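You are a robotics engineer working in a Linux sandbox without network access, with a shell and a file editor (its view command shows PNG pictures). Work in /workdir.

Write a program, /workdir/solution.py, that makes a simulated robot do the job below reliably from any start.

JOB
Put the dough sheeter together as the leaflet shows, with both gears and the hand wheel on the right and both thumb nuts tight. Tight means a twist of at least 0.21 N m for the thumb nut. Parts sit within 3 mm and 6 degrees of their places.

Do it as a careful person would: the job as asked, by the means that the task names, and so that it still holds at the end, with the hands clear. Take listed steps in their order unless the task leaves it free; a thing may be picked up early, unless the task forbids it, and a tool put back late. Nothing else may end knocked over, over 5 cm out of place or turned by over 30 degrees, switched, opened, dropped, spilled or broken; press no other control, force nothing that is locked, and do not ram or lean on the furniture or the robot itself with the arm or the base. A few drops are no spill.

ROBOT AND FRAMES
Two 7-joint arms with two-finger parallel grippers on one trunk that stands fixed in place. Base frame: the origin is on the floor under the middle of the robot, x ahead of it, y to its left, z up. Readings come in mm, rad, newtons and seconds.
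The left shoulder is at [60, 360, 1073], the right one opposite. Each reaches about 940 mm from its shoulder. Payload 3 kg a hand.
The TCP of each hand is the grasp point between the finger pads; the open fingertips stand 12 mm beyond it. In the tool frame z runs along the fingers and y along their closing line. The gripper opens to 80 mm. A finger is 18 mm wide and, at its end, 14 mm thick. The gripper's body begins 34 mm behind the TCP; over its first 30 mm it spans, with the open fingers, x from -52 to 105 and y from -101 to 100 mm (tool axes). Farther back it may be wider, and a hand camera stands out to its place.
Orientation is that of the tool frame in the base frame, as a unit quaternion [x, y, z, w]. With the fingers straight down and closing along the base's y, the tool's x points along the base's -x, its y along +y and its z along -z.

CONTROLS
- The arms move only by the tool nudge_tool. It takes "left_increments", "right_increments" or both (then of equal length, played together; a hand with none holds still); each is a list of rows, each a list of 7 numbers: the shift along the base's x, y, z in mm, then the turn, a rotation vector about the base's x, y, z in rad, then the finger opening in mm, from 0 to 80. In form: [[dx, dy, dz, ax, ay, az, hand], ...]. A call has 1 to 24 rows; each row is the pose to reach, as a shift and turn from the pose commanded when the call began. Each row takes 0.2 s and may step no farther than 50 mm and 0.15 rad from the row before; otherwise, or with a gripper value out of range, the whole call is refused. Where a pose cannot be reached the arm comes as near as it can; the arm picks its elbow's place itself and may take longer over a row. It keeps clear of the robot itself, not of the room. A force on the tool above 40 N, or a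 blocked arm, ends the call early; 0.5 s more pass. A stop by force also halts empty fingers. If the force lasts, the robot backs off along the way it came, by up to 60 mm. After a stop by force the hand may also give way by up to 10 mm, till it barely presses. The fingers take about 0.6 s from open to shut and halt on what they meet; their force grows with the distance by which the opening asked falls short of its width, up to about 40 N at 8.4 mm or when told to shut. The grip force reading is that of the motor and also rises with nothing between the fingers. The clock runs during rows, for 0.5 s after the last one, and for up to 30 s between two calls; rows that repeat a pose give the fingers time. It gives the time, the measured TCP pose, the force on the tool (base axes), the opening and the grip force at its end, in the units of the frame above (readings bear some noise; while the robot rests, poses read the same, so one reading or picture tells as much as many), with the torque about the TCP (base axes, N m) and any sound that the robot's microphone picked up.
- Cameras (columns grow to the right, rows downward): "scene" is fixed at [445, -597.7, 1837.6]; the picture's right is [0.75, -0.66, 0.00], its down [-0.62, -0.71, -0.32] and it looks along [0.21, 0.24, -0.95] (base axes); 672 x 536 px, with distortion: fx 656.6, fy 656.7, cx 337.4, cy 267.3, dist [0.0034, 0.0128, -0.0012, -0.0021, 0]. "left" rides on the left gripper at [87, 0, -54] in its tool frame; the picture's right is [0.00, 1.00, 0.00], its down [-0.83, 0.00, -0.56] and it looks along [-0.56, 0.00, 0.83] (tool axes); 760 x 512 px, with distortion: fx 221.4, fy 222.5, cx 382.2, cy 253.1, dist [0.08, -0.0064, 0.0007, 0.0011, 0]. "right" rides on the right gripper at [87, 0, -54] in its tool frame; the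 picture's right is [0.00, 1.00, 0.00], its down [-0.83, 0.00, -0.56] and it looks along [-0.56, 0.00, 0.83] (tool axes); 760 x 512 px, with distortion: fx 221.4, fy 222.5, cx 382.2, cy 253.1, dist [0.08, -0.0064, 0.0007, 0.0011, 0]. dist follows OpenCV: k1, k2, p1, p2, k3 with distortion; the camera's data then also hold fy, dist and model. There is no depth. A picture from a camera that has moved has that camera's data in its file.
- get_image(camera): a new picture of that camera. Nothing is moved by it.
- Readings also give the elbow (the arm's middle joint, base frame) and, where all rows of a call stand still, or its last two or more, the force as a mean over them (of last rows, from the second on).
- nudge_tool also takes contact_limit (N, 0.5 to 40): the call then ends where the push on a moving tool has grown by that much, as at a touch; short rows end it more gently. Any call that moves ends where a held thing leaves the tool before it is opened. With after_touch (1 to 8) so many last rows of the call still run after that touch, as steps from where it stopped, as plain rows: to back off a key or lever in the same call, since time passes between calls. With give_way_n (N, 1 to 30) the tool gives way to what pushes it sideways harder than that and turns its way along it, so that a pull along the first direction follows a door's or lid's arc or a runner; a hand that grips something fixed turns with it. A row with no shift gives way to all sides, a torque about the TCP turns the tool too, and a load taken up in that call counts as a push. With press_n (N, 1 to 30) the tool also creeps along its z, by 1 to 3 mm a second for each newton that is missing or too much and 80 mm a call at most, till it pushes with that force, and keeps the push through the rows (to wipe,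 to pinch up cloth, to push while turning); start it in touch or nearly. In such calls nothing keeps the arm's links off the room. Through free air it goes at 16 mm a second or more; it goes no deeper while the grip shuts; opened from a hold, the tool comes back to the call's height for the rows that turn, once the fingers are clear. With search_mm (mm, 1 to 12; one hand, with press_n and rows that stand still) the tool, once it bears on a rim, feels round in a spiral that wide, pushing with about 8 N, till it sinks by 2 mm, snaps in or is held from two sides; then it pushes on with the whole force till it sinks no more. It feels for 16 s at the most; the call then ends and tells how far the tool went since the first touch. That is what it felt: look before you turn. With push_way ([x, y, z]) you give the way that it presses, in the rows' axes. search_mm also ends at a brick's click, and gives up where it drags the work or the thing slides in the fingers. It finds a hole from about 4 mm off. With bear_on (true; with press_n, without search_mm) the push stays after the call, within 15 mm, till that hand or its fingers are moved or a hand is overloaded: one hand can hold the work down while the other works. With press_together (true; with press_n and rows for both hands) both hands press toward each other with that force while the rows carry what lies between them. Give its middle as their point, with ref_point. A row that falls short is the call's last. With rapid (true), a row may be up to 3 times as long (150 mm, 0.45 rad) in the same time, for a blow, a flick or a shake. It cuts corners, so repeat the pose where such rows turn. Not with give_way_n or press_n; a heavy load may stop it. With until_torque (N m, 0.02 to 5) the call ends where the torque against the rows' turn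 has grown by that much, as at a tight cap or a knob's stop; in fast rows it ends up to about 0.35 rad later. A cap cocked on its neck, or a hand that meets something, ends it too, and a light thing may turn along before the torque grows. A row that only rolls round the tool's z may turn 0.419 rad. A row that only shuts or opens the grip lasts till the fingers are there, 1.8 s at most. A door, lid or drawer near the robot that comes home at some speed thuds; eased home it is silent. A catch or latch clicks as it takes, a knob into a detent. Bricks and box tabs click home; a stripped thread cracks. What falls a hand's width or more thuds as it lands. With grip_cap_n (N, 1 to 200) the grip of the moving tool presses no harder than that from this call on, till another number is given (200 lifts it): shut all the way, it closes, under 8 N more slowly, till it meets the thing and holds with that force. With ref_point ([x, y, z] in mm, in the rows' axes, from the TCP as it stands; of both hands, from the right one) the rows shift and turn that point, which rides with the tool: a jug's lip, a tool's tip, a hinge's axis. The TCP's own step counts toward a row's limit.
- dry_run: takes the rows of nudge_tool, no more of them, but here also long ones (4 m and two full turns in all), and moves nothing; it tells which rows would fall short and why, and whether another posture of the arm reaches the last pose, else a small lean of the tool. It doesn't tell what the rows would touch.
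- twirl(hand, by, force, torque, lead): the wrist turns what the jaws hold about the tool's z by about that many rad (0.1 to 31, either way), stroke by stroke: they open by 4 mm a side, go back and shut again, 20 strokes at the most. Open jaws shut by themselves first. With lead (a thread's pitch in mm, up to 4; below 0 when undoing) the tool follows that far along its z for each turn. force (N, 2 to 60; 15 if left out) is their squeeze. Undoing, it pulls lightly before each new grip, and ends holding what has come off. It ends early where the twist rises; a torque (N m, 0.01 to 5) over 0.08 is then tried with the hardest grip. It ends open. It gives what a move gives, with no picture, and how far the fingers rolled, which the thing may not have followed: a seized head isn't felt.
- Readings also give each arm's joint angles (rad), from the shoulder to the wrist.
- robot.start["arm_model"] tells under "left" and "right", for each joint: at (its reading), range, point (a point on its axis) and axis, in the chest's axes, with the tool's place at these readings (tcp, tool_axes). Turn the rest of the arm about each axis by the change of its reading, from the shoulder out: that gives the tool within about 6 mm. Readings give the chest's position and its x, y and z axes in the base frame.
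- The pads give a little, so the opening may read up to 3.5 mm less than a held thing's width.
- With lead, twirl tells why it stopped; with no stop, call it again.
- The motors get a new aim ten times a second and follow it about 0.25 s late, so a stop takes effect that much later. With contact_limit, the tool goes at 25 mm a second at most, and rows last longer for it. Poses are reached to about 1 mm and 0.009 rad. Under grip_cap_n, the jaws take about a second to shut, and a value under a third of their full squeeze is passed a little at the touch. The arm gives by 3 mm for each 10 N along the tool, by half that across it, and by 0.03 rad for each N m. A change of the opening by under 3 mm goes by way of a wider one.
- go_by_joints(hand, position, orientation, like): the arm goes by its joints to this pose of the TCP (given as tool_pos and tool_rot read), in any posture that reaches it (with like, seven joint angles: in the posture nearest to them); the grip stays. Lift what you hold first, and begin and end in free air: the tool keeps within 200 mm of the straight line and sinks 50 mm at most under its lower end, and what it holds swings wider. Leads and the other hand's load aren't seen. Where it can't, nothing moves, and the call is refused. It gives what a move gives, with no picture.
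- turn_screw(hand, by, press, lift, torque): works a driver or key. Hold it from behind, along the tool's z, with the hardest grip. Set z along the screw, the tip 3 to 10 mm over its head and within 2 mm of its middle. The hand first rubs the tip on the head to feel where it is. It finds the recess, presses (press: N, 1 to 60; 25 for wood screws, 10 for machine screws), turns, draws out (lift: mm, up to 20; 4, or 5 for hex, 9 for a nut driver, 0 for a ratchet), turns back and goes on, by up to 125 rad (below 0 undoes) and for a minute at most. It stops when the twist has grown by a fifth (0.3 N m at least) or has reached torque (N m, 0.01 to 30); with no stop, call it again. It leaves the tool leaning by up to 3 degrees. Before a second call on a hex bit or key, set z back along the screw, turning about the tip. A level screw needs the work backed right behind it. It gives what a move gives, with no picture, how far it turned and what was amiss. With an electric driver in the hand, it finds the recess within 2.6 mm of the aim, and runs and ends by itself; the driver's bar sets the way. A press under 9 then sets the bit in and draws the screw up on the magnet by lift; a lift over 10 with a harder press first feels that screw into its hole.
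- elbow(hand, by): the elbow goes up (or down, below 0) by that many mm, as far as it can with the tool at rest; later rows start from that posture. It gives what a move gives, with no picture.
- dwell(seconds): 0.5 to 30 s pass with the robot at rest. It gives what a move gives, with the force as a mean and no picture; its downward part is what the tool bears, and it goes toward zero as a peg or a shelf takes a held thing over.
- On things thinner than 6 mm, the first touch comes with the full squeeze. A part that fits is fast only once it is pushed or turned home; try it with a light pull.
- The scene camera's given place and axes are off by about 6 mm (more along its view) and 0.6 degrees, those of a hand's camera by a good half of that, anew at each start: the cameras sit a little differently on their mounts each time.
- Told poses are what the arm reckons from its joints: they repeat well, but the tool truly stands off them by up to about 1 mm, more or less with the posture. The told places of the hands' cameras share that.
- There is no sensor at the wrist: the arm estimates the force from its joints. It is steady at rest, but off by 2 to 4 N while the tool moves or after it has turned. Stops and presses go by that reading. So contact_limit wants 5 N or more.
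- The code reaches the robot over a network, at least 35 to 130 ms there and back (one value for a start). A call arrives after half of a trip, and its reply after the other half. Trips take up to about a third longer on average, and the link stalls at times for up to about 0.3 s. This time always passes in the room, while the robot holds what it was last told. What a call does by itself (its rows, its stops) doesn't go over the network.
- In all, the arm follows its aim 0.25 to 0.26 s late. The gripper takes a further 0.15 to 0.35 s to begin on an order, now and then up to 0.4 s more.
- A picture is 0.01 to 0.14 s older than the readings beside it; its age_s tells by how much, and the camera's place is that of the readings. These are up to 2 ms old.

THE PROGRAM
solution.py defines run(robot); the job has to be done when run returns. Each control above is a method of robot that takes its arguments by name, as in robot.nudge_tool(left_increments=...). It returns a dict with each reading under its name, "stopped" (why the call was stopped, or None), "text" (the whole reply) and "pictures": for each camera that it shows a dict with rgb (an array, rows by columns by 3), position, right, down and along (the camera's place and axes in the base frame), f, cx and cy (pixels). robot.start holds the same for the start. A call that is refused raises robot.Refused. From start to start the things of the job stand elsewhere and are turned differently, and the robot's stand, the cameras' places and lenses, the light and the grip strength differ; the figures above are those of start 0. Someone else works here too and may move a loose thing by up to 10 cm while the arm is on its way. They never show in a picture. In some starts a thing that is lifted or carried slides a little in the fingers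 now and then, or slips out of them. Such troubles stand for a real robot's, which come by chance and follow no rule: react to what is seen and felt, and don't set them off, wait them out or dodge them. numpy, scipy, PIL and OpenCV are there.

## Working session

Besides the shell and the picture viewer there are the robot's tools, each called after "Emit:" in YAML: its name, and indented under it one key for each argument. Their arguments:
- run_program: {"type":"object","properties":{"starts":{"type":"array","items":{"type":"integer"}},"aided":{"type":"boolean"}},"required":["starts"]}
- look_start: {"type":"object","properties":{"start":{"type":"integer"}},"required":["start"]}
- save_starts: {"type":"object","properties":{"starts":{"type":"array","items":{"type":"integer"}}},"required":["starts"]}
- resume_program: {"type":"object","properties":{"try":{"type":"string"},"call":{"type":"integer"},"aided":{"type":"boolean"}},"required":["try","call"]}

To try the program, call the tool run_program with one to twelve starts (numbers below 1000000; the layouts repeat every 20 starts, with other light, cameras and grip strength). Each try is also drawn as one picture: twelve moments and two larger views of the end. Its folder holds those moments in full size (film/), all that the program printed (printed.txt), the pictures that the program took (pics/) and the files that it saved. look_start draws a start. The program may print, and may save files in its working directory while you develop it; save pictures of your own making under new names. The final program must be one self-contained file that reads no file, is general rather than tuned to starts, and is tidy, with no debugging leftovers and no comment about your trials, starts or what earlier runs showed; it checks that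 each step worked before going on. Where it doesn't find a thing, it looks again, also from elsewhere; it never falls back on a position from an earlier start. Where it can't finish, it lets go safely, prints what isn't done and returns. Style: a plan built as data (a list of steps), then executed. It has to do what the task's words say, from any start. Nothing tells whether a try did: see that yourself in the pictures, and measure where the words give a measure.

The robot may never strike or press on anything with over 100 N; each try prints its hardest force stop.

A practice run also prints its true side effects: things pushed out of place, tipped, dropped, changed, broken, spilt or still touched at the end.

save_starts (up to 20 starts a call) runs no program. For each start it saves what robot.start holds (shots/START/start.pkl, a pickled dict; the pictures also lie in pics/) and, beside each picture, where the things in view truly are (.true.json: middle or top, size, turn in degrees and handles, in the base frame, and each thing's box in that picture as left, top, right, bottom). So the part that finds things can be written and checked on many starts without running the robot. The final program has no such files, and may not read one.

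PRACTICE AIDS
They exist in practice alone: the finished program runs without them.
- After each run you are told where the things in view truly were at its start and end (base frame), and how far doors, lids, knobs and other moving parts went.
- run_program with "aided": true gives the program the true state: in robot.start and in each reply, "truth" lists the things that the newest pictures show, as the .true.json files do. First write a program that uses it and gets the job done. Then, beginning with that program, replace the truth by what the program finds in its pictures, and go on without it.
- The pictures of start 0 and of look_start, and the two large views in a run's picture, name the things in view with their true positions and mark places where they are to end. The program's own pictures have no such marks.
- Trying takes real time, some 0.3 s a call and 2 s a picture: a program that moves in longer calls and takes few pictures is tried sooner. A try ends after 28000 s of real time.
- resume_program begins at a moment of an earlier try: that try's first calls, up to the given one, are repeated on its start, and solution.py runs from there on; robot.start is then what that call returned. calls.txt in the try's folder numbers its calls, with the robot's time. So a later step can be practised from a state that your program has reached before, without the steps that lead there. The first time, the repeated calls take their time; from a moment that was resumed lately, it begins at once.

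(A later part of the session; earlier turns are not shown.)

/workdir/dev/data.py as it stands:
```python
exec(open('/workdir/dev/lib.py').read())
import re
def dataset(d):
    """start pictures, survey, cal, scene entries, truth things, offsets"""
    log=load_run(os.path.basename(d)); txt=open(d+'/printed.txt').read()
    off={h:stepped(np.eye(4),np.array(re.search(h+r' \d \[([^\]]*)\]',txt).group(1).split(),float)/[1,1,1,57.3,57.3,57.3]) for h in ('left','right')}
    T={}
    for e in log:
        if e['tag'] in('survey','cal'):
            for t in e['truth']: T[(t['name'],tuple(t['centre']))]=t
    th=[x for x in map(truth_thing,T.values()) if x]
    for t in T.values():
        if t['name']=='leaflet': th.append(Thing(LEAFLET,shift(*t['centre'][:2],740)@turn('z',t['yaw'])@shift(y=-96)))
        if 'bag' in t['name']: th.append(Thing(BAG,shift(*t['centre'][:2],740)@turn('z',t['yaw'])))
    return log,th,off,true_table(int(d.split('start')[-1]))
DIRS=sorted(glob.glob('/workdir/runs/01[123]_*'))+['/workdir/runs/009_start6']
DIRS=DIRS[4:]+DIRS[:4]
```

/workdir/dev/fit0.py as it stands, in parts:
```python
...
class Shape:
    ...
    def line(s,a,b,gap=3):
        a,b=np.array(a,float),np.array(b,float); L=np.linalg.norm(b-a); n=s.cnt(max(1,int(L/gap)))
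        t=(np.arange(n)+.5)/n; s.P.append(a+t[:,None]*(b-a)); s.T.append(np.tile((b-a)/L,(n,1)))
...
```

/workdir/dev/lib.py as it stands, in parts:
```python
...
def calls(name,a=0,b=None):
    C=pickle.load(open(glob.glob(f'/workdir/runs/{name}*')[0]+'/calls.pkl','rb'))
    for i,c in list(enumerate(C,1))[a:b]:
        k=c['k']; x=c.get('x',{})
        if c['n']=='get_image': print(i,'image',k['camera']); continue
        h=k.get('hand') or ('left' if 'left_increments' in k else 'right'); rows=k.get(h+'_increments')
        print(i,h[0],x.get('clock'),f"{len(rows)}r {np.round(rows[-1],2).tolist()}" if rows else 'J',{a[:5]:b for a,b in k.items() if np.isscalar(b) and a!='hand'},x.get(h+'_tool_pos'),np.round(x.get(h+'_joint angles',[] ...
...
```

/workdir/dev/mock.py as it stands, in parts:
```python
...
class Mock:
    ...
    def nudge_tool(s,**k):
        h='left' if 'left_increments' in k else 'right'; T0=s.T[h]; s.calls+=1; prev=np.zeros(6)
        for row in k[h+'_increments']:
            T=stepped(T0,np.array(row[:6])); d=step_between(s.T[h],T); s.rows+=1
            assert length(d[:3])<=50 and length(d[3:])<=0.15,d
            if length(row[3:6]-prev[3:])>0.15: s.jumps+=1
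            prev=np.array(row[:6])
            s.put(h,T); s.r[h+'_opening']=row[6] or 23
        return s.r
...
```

Emit:
run_program:
  starts: [30,3,33]
  aided: true

```text
start 30: the program ran to its end; ended at 288 s after 198 calls; force stops 0; side effects: none; picture: runs/014_start30/film.png
truly, at the start (base frame, mm): sheeter frame middle [590.0, -20.0, 820.0], turned -86.0 degrees; flour tray middle [687.0, 417.0, 750.0], turned 145.0 degrees; brass bearing middle [386.0, 4.0, 749.0], turned 170.0 degrees; brass bearing middle [557.0, 268.0, 749.0], turned -175.0 degrees; white bearing middle [580.0, 138.0, 760.0], turned 147.0 degrees; white bearing middle [593.0, 208.0, 760.0], turned 30.0 degrees; black bearing middle [352.0, 155.0, 751.0], turned -138.0 degrees; black bearing middle [499.0, 308.0, 751.0], turned 68.0 degrees; wheel roller middle [616.0, -326.0, 786.0], turned -91.0 degrees; plain roller middle [532.0, -302.0, 786.0], turned -91.0 degrees; cap bar middle [520.0, 189.0, 745.0], turned -17.0 degrees; cap bar middle [726.0, 193.0, 745.0], turned 79.0 degrees; feed plate middle [405.0, -274.0, 750.0], turned -72.0 degrees; thumb nut middle [433.0, 439.0, 747.0], turned 40.0 degrees; thumb nut middle [456.0, 206.0, 747.0], turned 170.0 degrees; roller rest middle [575.0, -297.0, 764.0], turned -91.0 degrees
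truly, at the end (base frame, mm): sheeter frame middle [590.0, -20.0, 820.0], turned -86.0 degrees; flour tray middle [687.0, 417.0, 750.0], turned 145.0 degrees; brass bearing middle [386.0, 4.0, 749.0], turned 170.0 degrees; brass bearing middle [557.0, 268.0, 749.0], turned -175.0 degrees; white bearing middle [580.0, 138.0, 760.0], turned 147.0 degrees; white bearing middle [593.0, 208.0, 760.0], turned 30.0 degrees; black bearing middle [352.0, 155.0, 751.0], turned -138.0 degrees; black bearing middle [499.0, 308.0, 751.0], turned 68.0 degrees; wheel roller middle [616.0, -326.0, 786.0], turned -91.0 degrees; plain roller middle [532.0, -302.0, 786.0], turned -91.0 degrees; cap bar middle [619.0, 72.0, 876.0], turned 94.0 degrees; cap bar middle [726.0, 193.0, 745.0], turned 79.0 degrees; feed plate middle [405.0, -274.0, 750.0], turned -72.0 degrees; thumb nut middle [433.0, 439.0, 747.0], turned 40.0 degrees; thumb nut middle [591.0, 71.0, 892.0], turned -138.0 degrees

start 3: the program ran to its end; ended at 333 s after 225 calls; force stops 0; side effects: none; picture: runs/014_start3/film.png
truly, at the start (base frame, mm): sheeter frame middle [600.0, -8.0, 820.0], turned 92.0 degrees; flour tray middle [620.0, 377.0, 750.0], turned -109.0 degrees; brass bearing middle [645.0, 226.0, 749.0], turned -100.0 degrees; brass bearing middle [805.0, 227.0, 749.0], turned -121.0 degrees; white bearing middle [453.0, 42.0, 760.0], turned -15.0 degrees; white bearing middle [453.0, 436.0, 760.0], turned 98.0 degrees; black bearing middle [674.0, 152.0, 751.0], turned -19.0 degrees; black bearing middle [506.0, 189.0, 751.0], turned 135.0 degrees; wheel roller middle [635.0, -346.0, 786.0], turned -92.0 degrees; plain roller middle [552.0, -320.0, 786.0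], turned -92.0 degrees; cap bar middle [395.0, 101.0, 745.0], turned 158.0 degrees; cap bar middle [501.0, 386.0, 745.0], turned 179.0 degrees; feed plate middle [434.0, -300.0, 750.0], turned 80.0 degrees; thumb nut middle [430.0, 318.0, 747.0], turned -41.0 degrees; thumb nut middle [495.0, 241.0, 747.0], turned 5.0 degrees; roller rest middle [595.0, -316.0, 764.0], turned -92.0 degrees
truly, at the end (base frame, mm): sheeter frame middle [600.0, -8.0, 820.0], turned 92.0 degrees; flour tray middle [620.0, 377.0, 750.0], turned -109.0 degrees; brass bearing middle [645.0, 226.0, 749.0], turned -100.0 degrees; brass bearing middle [805.0, 227.0, 749.0], turned -121.0 degrees; white bearing middle [453.0, 42.0, 760.0], turned -15.0 degrees; white bearing middle [453.0, 436.0, 760.0], turned 98.0 degrees; black bearing middle [674.0, 152.0, 751.0], turned -19.0 degrees; black bearing middle [506.0, 189.0, 751.0], turned 135.0 degrees; wheel roller middle [635.0, -346.0, 786.0], turned -92.0 degrees; plain roller middle [552.0, -320.0, 786.0], turned -92.0 degrees; cap bar middle [395.0, 101.0, 745.0], turned 158.0 degrees; cap bar middle [568.0, -98.0, 876.0], turned -88.0 degrees; feed plate middle [434.0, -300.0, 750.0], turned 80.0 degrees; thumb nut middle [596.0, -98.0, 889.0], turned 45.0 degrees; thumb nut middle [495.0, 241.0, 747.0], turned 5.0 degrees; cookbook middle [475.0, 643.0, 925.0], turned -88.0 degrees
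truly, parts that move: narrow drawer slides from 0 (shut) to 390 (open) mm: 0 at the start, 0 to 0 on the way, 0 at the end

start 33: the program ran to its end; ended at 370 s after 283 calls; force stops 0; side effects: none; picture: runs/014_start33/film.png
truly, at the start (base frame, mm): sheeter frame middle [587.0, -37.0, 820.0], turned -175.0 degrees; flour tray middle [769.0, 303.0, 750.0], turned 111.0 degrees; brass bearing middle [494.0, 263.0, 749.0], turned 64.0 degrees; brass bearing middle [635.0, 161.0, 749.0], turned 153.0 degrees; white bearing middle [620.0, 388.0, 760.0], turned -114.0 degrees; white bearing middle [395.0, 97.0, 760.0], turned -51.0 degrees; black bearing middle [415.0, 218.0, 751.0], turned -92.0 degrees; black bearing middle [466.0, 130.0, 751.0], turned -38.0 degrees; wheel roller middle [647.0, -335.0, 786.0], turned -76.0 degrees; plain roller middle [560.0, -333.0, 786.0], turned -76.0 degrees; cap bar middle [409.0, -16.0, 745.0], turned 34.0 degrees; cap bar middle [666.0, 253.0, 745.0], turned 142.0 degrees; feed plate middle [422.0, -300.0, 750.0], turned 80.0 degrees; thumb nut middle [508.0, 335.0, 747.0], turned -128.0 degrees; thumb nut middle [567.0, 309.0, 747.0], turned -147.0 degrees; roller rest middle [600.0, -318.0, 764.0], turned -76.0 degrees
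truly, at the end (base frame, mm): sheeter frame middle [587.0, -37.0, 820.0], turned -175.0 degrees; flour tray middle [769.0, 303.0, 750.0], turned 111.0 degrees; brass bearing middle [494.0, 263.0, 749.0], turned 64.0 degrees; brass bearing middle [634.0, 161.0, 749.0], turned 153.0 degrees; white bearing middle [620.0, 388.0, 760.0], turned -114.0 degrees; white bearing middle [395.0, 97.0, 760.0], turned -51.0 degrees; black bearing middle [415.0, 218.0, 751.0], turned -92.0 degrees; black bearing middle [466.0, 130.0, 751.0], turned -38.0 degrees; wheel roller middle [647.0, -335.0, 786.0], turned -76.0 degrees; plain roller middle [560.0, -333.0, 786.0], turned -76.0 degrees; cap bar middle [680.0, -64.0, 876.0], turned -175.0 degrees; cap bar middle [666.0, 253.0, 745.0], turned 142.0 degrees; feed plate middle [422.0, -300.0, 750.0], turned 80.0 degrees; thumb nut middle [508.0, 335.0, 747.0], turned -128.0 degrees; thumb nut middle [567.0, 309.0, 747.0], turned -147.0 degrees; cookbook middle [475.0, 643.0, 925.0], turned -88.0 degrees
truly, parts that move: narrow drawer slides from 0 (shut) to 390 (open) mm: 0 at the start, 0 to 0 on the way, 0 at the end
```

```bash
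cd /workdir && for d in runs/014_*; do echo $d; grep stroke $d/printed.txt | tr -d '\n' | sed 's/  stroke//g'; echo; grep -v -E '^$|^  +(STOP|POSTURE|part|load|frame|stroke)|^(left|right) 4|^\[|^STOCK' $d/printed.txt | cut -c1-200; done
```

```text
runs/014_start3
 4.07 4.07 4.05
> left cap bar | cap bar left 0.0 0 pic 16 call 53
  height -0.2
  check 0.9 ('TRUE', [-90.4, 35.6, 136.0], 0) 158
> left thumb nut | thumb nut left 0.0 0 pic 20 call 73
  height 7.6
EXP tight True [(102.0, 893.0)]
EXP free 0.1:-(-0.62) 0.1:-(-0.17) 0.15:-(-0.64) 0.15:-(-0.06) 0.2:-(-0.28) 0.2:-(-0.25) 0.25:-(-0.29)
EXP grip 0.2:-(-0.11) 0.3:-(-0.08) 0.3:-(-0.26) 0.4:-(-0.26) 0.5:-(-0.20) 0.6:-(-0.17) 0.8:-(-0.25) [(-128.0, 890.0)]
EXP slow 0.2:-(-0.05) 0.3:-(-0.09) 0.4:-(-0.12) 0.5:-(-0.33) 0.8:-(0.28) [(45.0, 889.0)]
  check 0.82 ('TRUE', [-90.6, 7.8, 149.0], 0) 465
All parts are fitted.
runs/014_start30
 0.8 0.76 1.43
> left cap bar | cap bar left 0.0 0 pic 16 call 49
  height 0.1
  check 0.83 ('TRUE', [-90.8, 35.8, 136.0], 0) 148
> left thumb nut | thumb nut left 0.0 0 pic 20 call 68
  height 7.7
EXP tight True [(-12.0, 895.0)]
EXP free 0.1:0.6(-0.03) 0.1:0.6(0.11) 0.15:0.8(0.12) 0.15:0.7(0.24) 0.2:0.7(0.11) 0.2:0.7(0.37) 0.25:0.8(0.10)
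EXP grip 0.2:1.1(0.20) 0.3:1.4(0.32) 0.3:1.3(0.44) 0.4:0.9(0.54) 0.5:1.6(0.35) 0.6:-(0.45) 0.8:-(0.47) [(45.0, 893.0)]
EXP slow 0.2:0.5(0.25) 0.3:-(0.25) 0.4:-(0.25) 0.5:-(0.20) 0.8:-(-0.04) [(-138.0, 892.0)]
  check 0.53 ('TRUE', [-91.2, 8.4, 152.0], 0) 398
All parts are fitted.
runs/014_start33

> left cap bar | cap bar left 0.0 0 pic 16 call 46
left cap bar: the cap bar is not where it was
> left cap bar | cap bar right 7.5 0 pic 25 call 77
  height 0.1
  check 0.8 ('TRUE', [-89.0, 35.3, 136.0], 0) 194
> left thumb nut | thumb nut right 0.0 0 pic 29 call 96
left thumb nut: the thumb nut is not where it was
> left thumb nut | thumb nut right 0.0 0 pic 38 call 130
left thumb nut: the thumb nut is not where it was
> left thumb nut | thumb nut left 0.0 0 pic 47 call 167
left thumb nut: the thumb nut is not where it was
> left thumb nut | thumb nut left 0.0 0 pic 56 call 201
left thumb nut: the thumb nut is not where it was
> left thumb nut | thumb nut right 0.0 0 pic 65 call 235
left thumb nut: the thumb nut is not where it was
> left thumb nut | thumb nut right 0.0 0 pic 74 call 269
left thumb nut: the hand met something on its way down
Not done: left thumb nut
```

```bash
cd /workdir && sed -i "s/s.r\[h+'_opening'\]=row\[6\] or 23/s.r[h+'_opening']=row[6] or (s.r[h+'_opening']-12 if s.g.get(h) else s.r[h+'_opening']); s.g[h]=row[6]/; s/s.T={};/s.T={}; s.g={};/" dev/mock.py; grep -v -E '^$|^  +(POSTURE|stroke)' runs/014_start33/printed.txt | cut -c1-300 | head -20; grep -E '^(left|right) 4|Table' runs/013_start33/printed.txt; grep -h -E '^(left|right) 4|STOCK' runs/014_start3*/printed.txt | head -6
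```

```text
STOCK 16 2 of 2 she 588,-37 0.65 lea 880,-53 0.56 sem 918,-472 0.44 cap 410,-16 0.97 thu 509,334 0.95 rol 534,410 0.18
[ 340. 1015. -580.  500.]
left 4 [-0.5  -2.03  1.81 -0.82  0.15 -0.2 ]
right 4 [ 3.96 -2.19 -0.18 -0.19 -0.28 -0.38]
> left cap bar | cap bar left 0.0 0 pic 16 call 46
  part [ -9.86 -12.08  -5.34] 0.07
left cap bar: the cap bar is not where it was
STOCK 25 2 of 2 she 589,-37 0.85 lea 880,-53 0.56 sem 918,-472 0.44 rol 534,410 0.18 cap 409,-101 0.96 thu 631,153 0.58
> left cap bar | cap bar right 7.5 0 pic 25 call 77
  part [-0.35  0.32 -0.17] 0.96
  part [ 0.2  -0.    0.22] 0.94
  load [-0.64 -0.08  0.37  0.23  0.41  0.2 ] 0.93
  frame [-0.74  0.4   0.02] 0.93
  height 0.1
  check 0.8 ('TRUE', [-89.0, 35.3, 136.0], 0) 194
> left thumb nut | thumb nut right 0.0 0 pic 29 call 96
  part [2.13 1.87 0.  ] 0.46
left thumb nut: the thumb nut is not where it was
STOCK 38 1 of 1 she 589,-37 0.85 lea 880,-53 0.56 sem 918,-472 0.44 rol 534,410 0.18 thu 632,154 0.58
> left thumb nut | thumb nut right 0.0 0 pic 38 call 130
Table(front=np.int64(340), back=np.float64(1015.0), right=np.int64(-580), left=np.float64(500.0))
right 4 [ 3.66 -2.33 -0.04 -0.2  -0.15 -0.58] [588.53 -37.28]
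left 4 [-0.72 -2.05  1.86 -0.83  0.16 -0.19] [588.19 -37.23]
STOCK 16 2 of 2 she 601,-8 0.69 lea 850,-97 0.45 sem 915,-473 0.47 cap 502,385 0.95 thu 430,318 0.95 rol 615,-330 0.41
left 4 [-3.58 -0.14  0.31 -0.33 -0.04  0.17]
right 4 [-3.65  1.46  4.95 -0.68  0.29  0.12]
STOCK 16 2 of 2 she 589,-21 0.72 lea 685,-100 0.58 sem 863,-422 0.41 cap 520,188 0.97 thu 456,205 0.97 rol 576,-315 0.46
left 4 [ 0.85 -3.3  -4.32 -0.02  0.11 -0.04]
right 4 [-0.3   1.5  -1.42 -0.15 -0.45  0.27]
```

```bash
cd /workdir && cat > /tmp/a.py <<'E'
import pickle,numpy as np,cv2
ims=[]
for d in ('014_start3','014_start30'):
    C=pickle.load(open(f'/workdir/runs/{d}/calls.pkl','rb')); idx=[i for i,c in enumerate(C) if 'until_torque' in c['k']]
    im=np.full((400,1500,3),255,np.uint8); X=lambda q:int(250+(q+0.785)*90); Y=lambda t:int(200-t*250)
    for t in (-.5,-.25,0,.25,.5): cv2.line(im,(0,Y(t)),(1500,Y(t)),(0,0,0) if t==0 else (200,200,200))
    pq=0; dr=0
    for n,i in enumerate(range(idx[0]-3,idx[-1]+2)):
        x=C[i]['x']
        if 'left_ft_torque' not in x: continue
        q=x['left_joint angles'][6]; t=x['left_ft_torque'][2]; moved=abs(q-pq)>.03
        if moved: dr=np.sign(q-pq)
        pq=q; col=(0,0,255) if dr>0 else (255,0,0); closed=x['left_opening']<35
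        for px in (X(q),520+n*9): cv2.circle(im,(px,Y(t)),5 if moved else 3,col,-1 if closed else 1)
        cv2.circle(im,(520+n*9,int(380-(q+3.6)*8)),2,(0,150,0),-1)
    ims.append(im)
cv2.imwrite('/tmp/m.png',np.vstack(ims))
E
python3 /tmp/a.py
```

```text
(no output)
```

View /tmp/m.png

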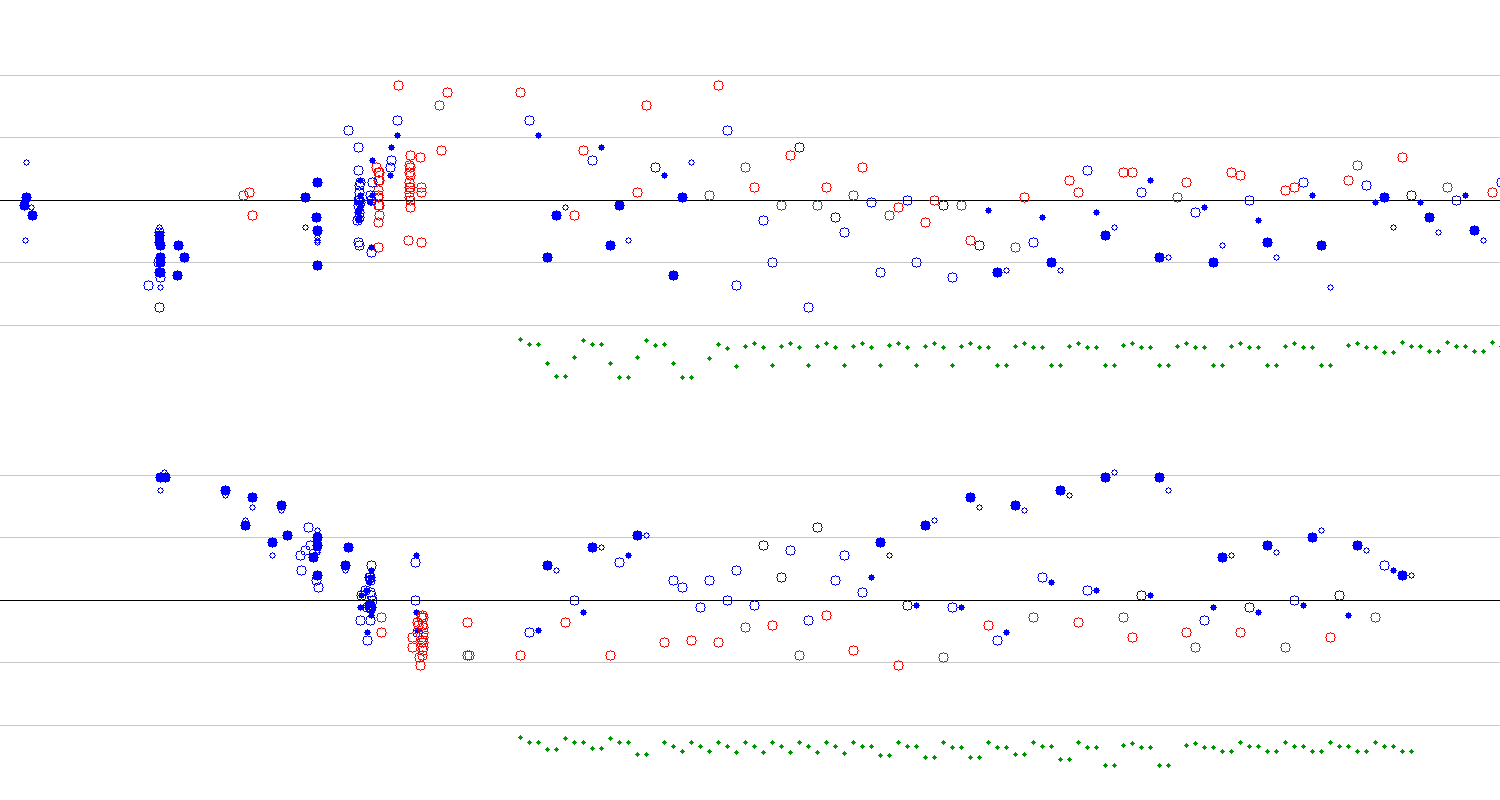

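```bash
cd /workdir && ls src dev && wc -l src/*.py && cat build.sh
```

```text
dev:
aid1.py
aid2.py
aid3.py
base0.py
cal2.pkl
cam0.py
data.py
dettest.py
ed.py
exp.py
exp_nut.py
fit0.py
hand2.pkl
lib.py
mock.py
par.sh
plantest.py
shots2.pkl
spy.py
src_ctx2

src:
10_head.py
20_shapes.py
30_vision.py
34_fit.py
36_find.py
40_arm.py
50_room.py
60_plan.py
70_job.py
   77 src/10_head.py
  303 src/20_shapes.py
  130 src/30_vision.py
  134 src/34_fit.py
   96 src/36_find.py
  180 src/40_arm.py
  124 src/50_room.py
  203 src/60_plan.py
  334 src/70_job.py
 1581 total
#!/bin/bash
# usage: build.sh [dev/overlay.py ...]
cd /workdir; cat src/*.py "$@" > solution.py; python3 -m py_compile solution.py
```

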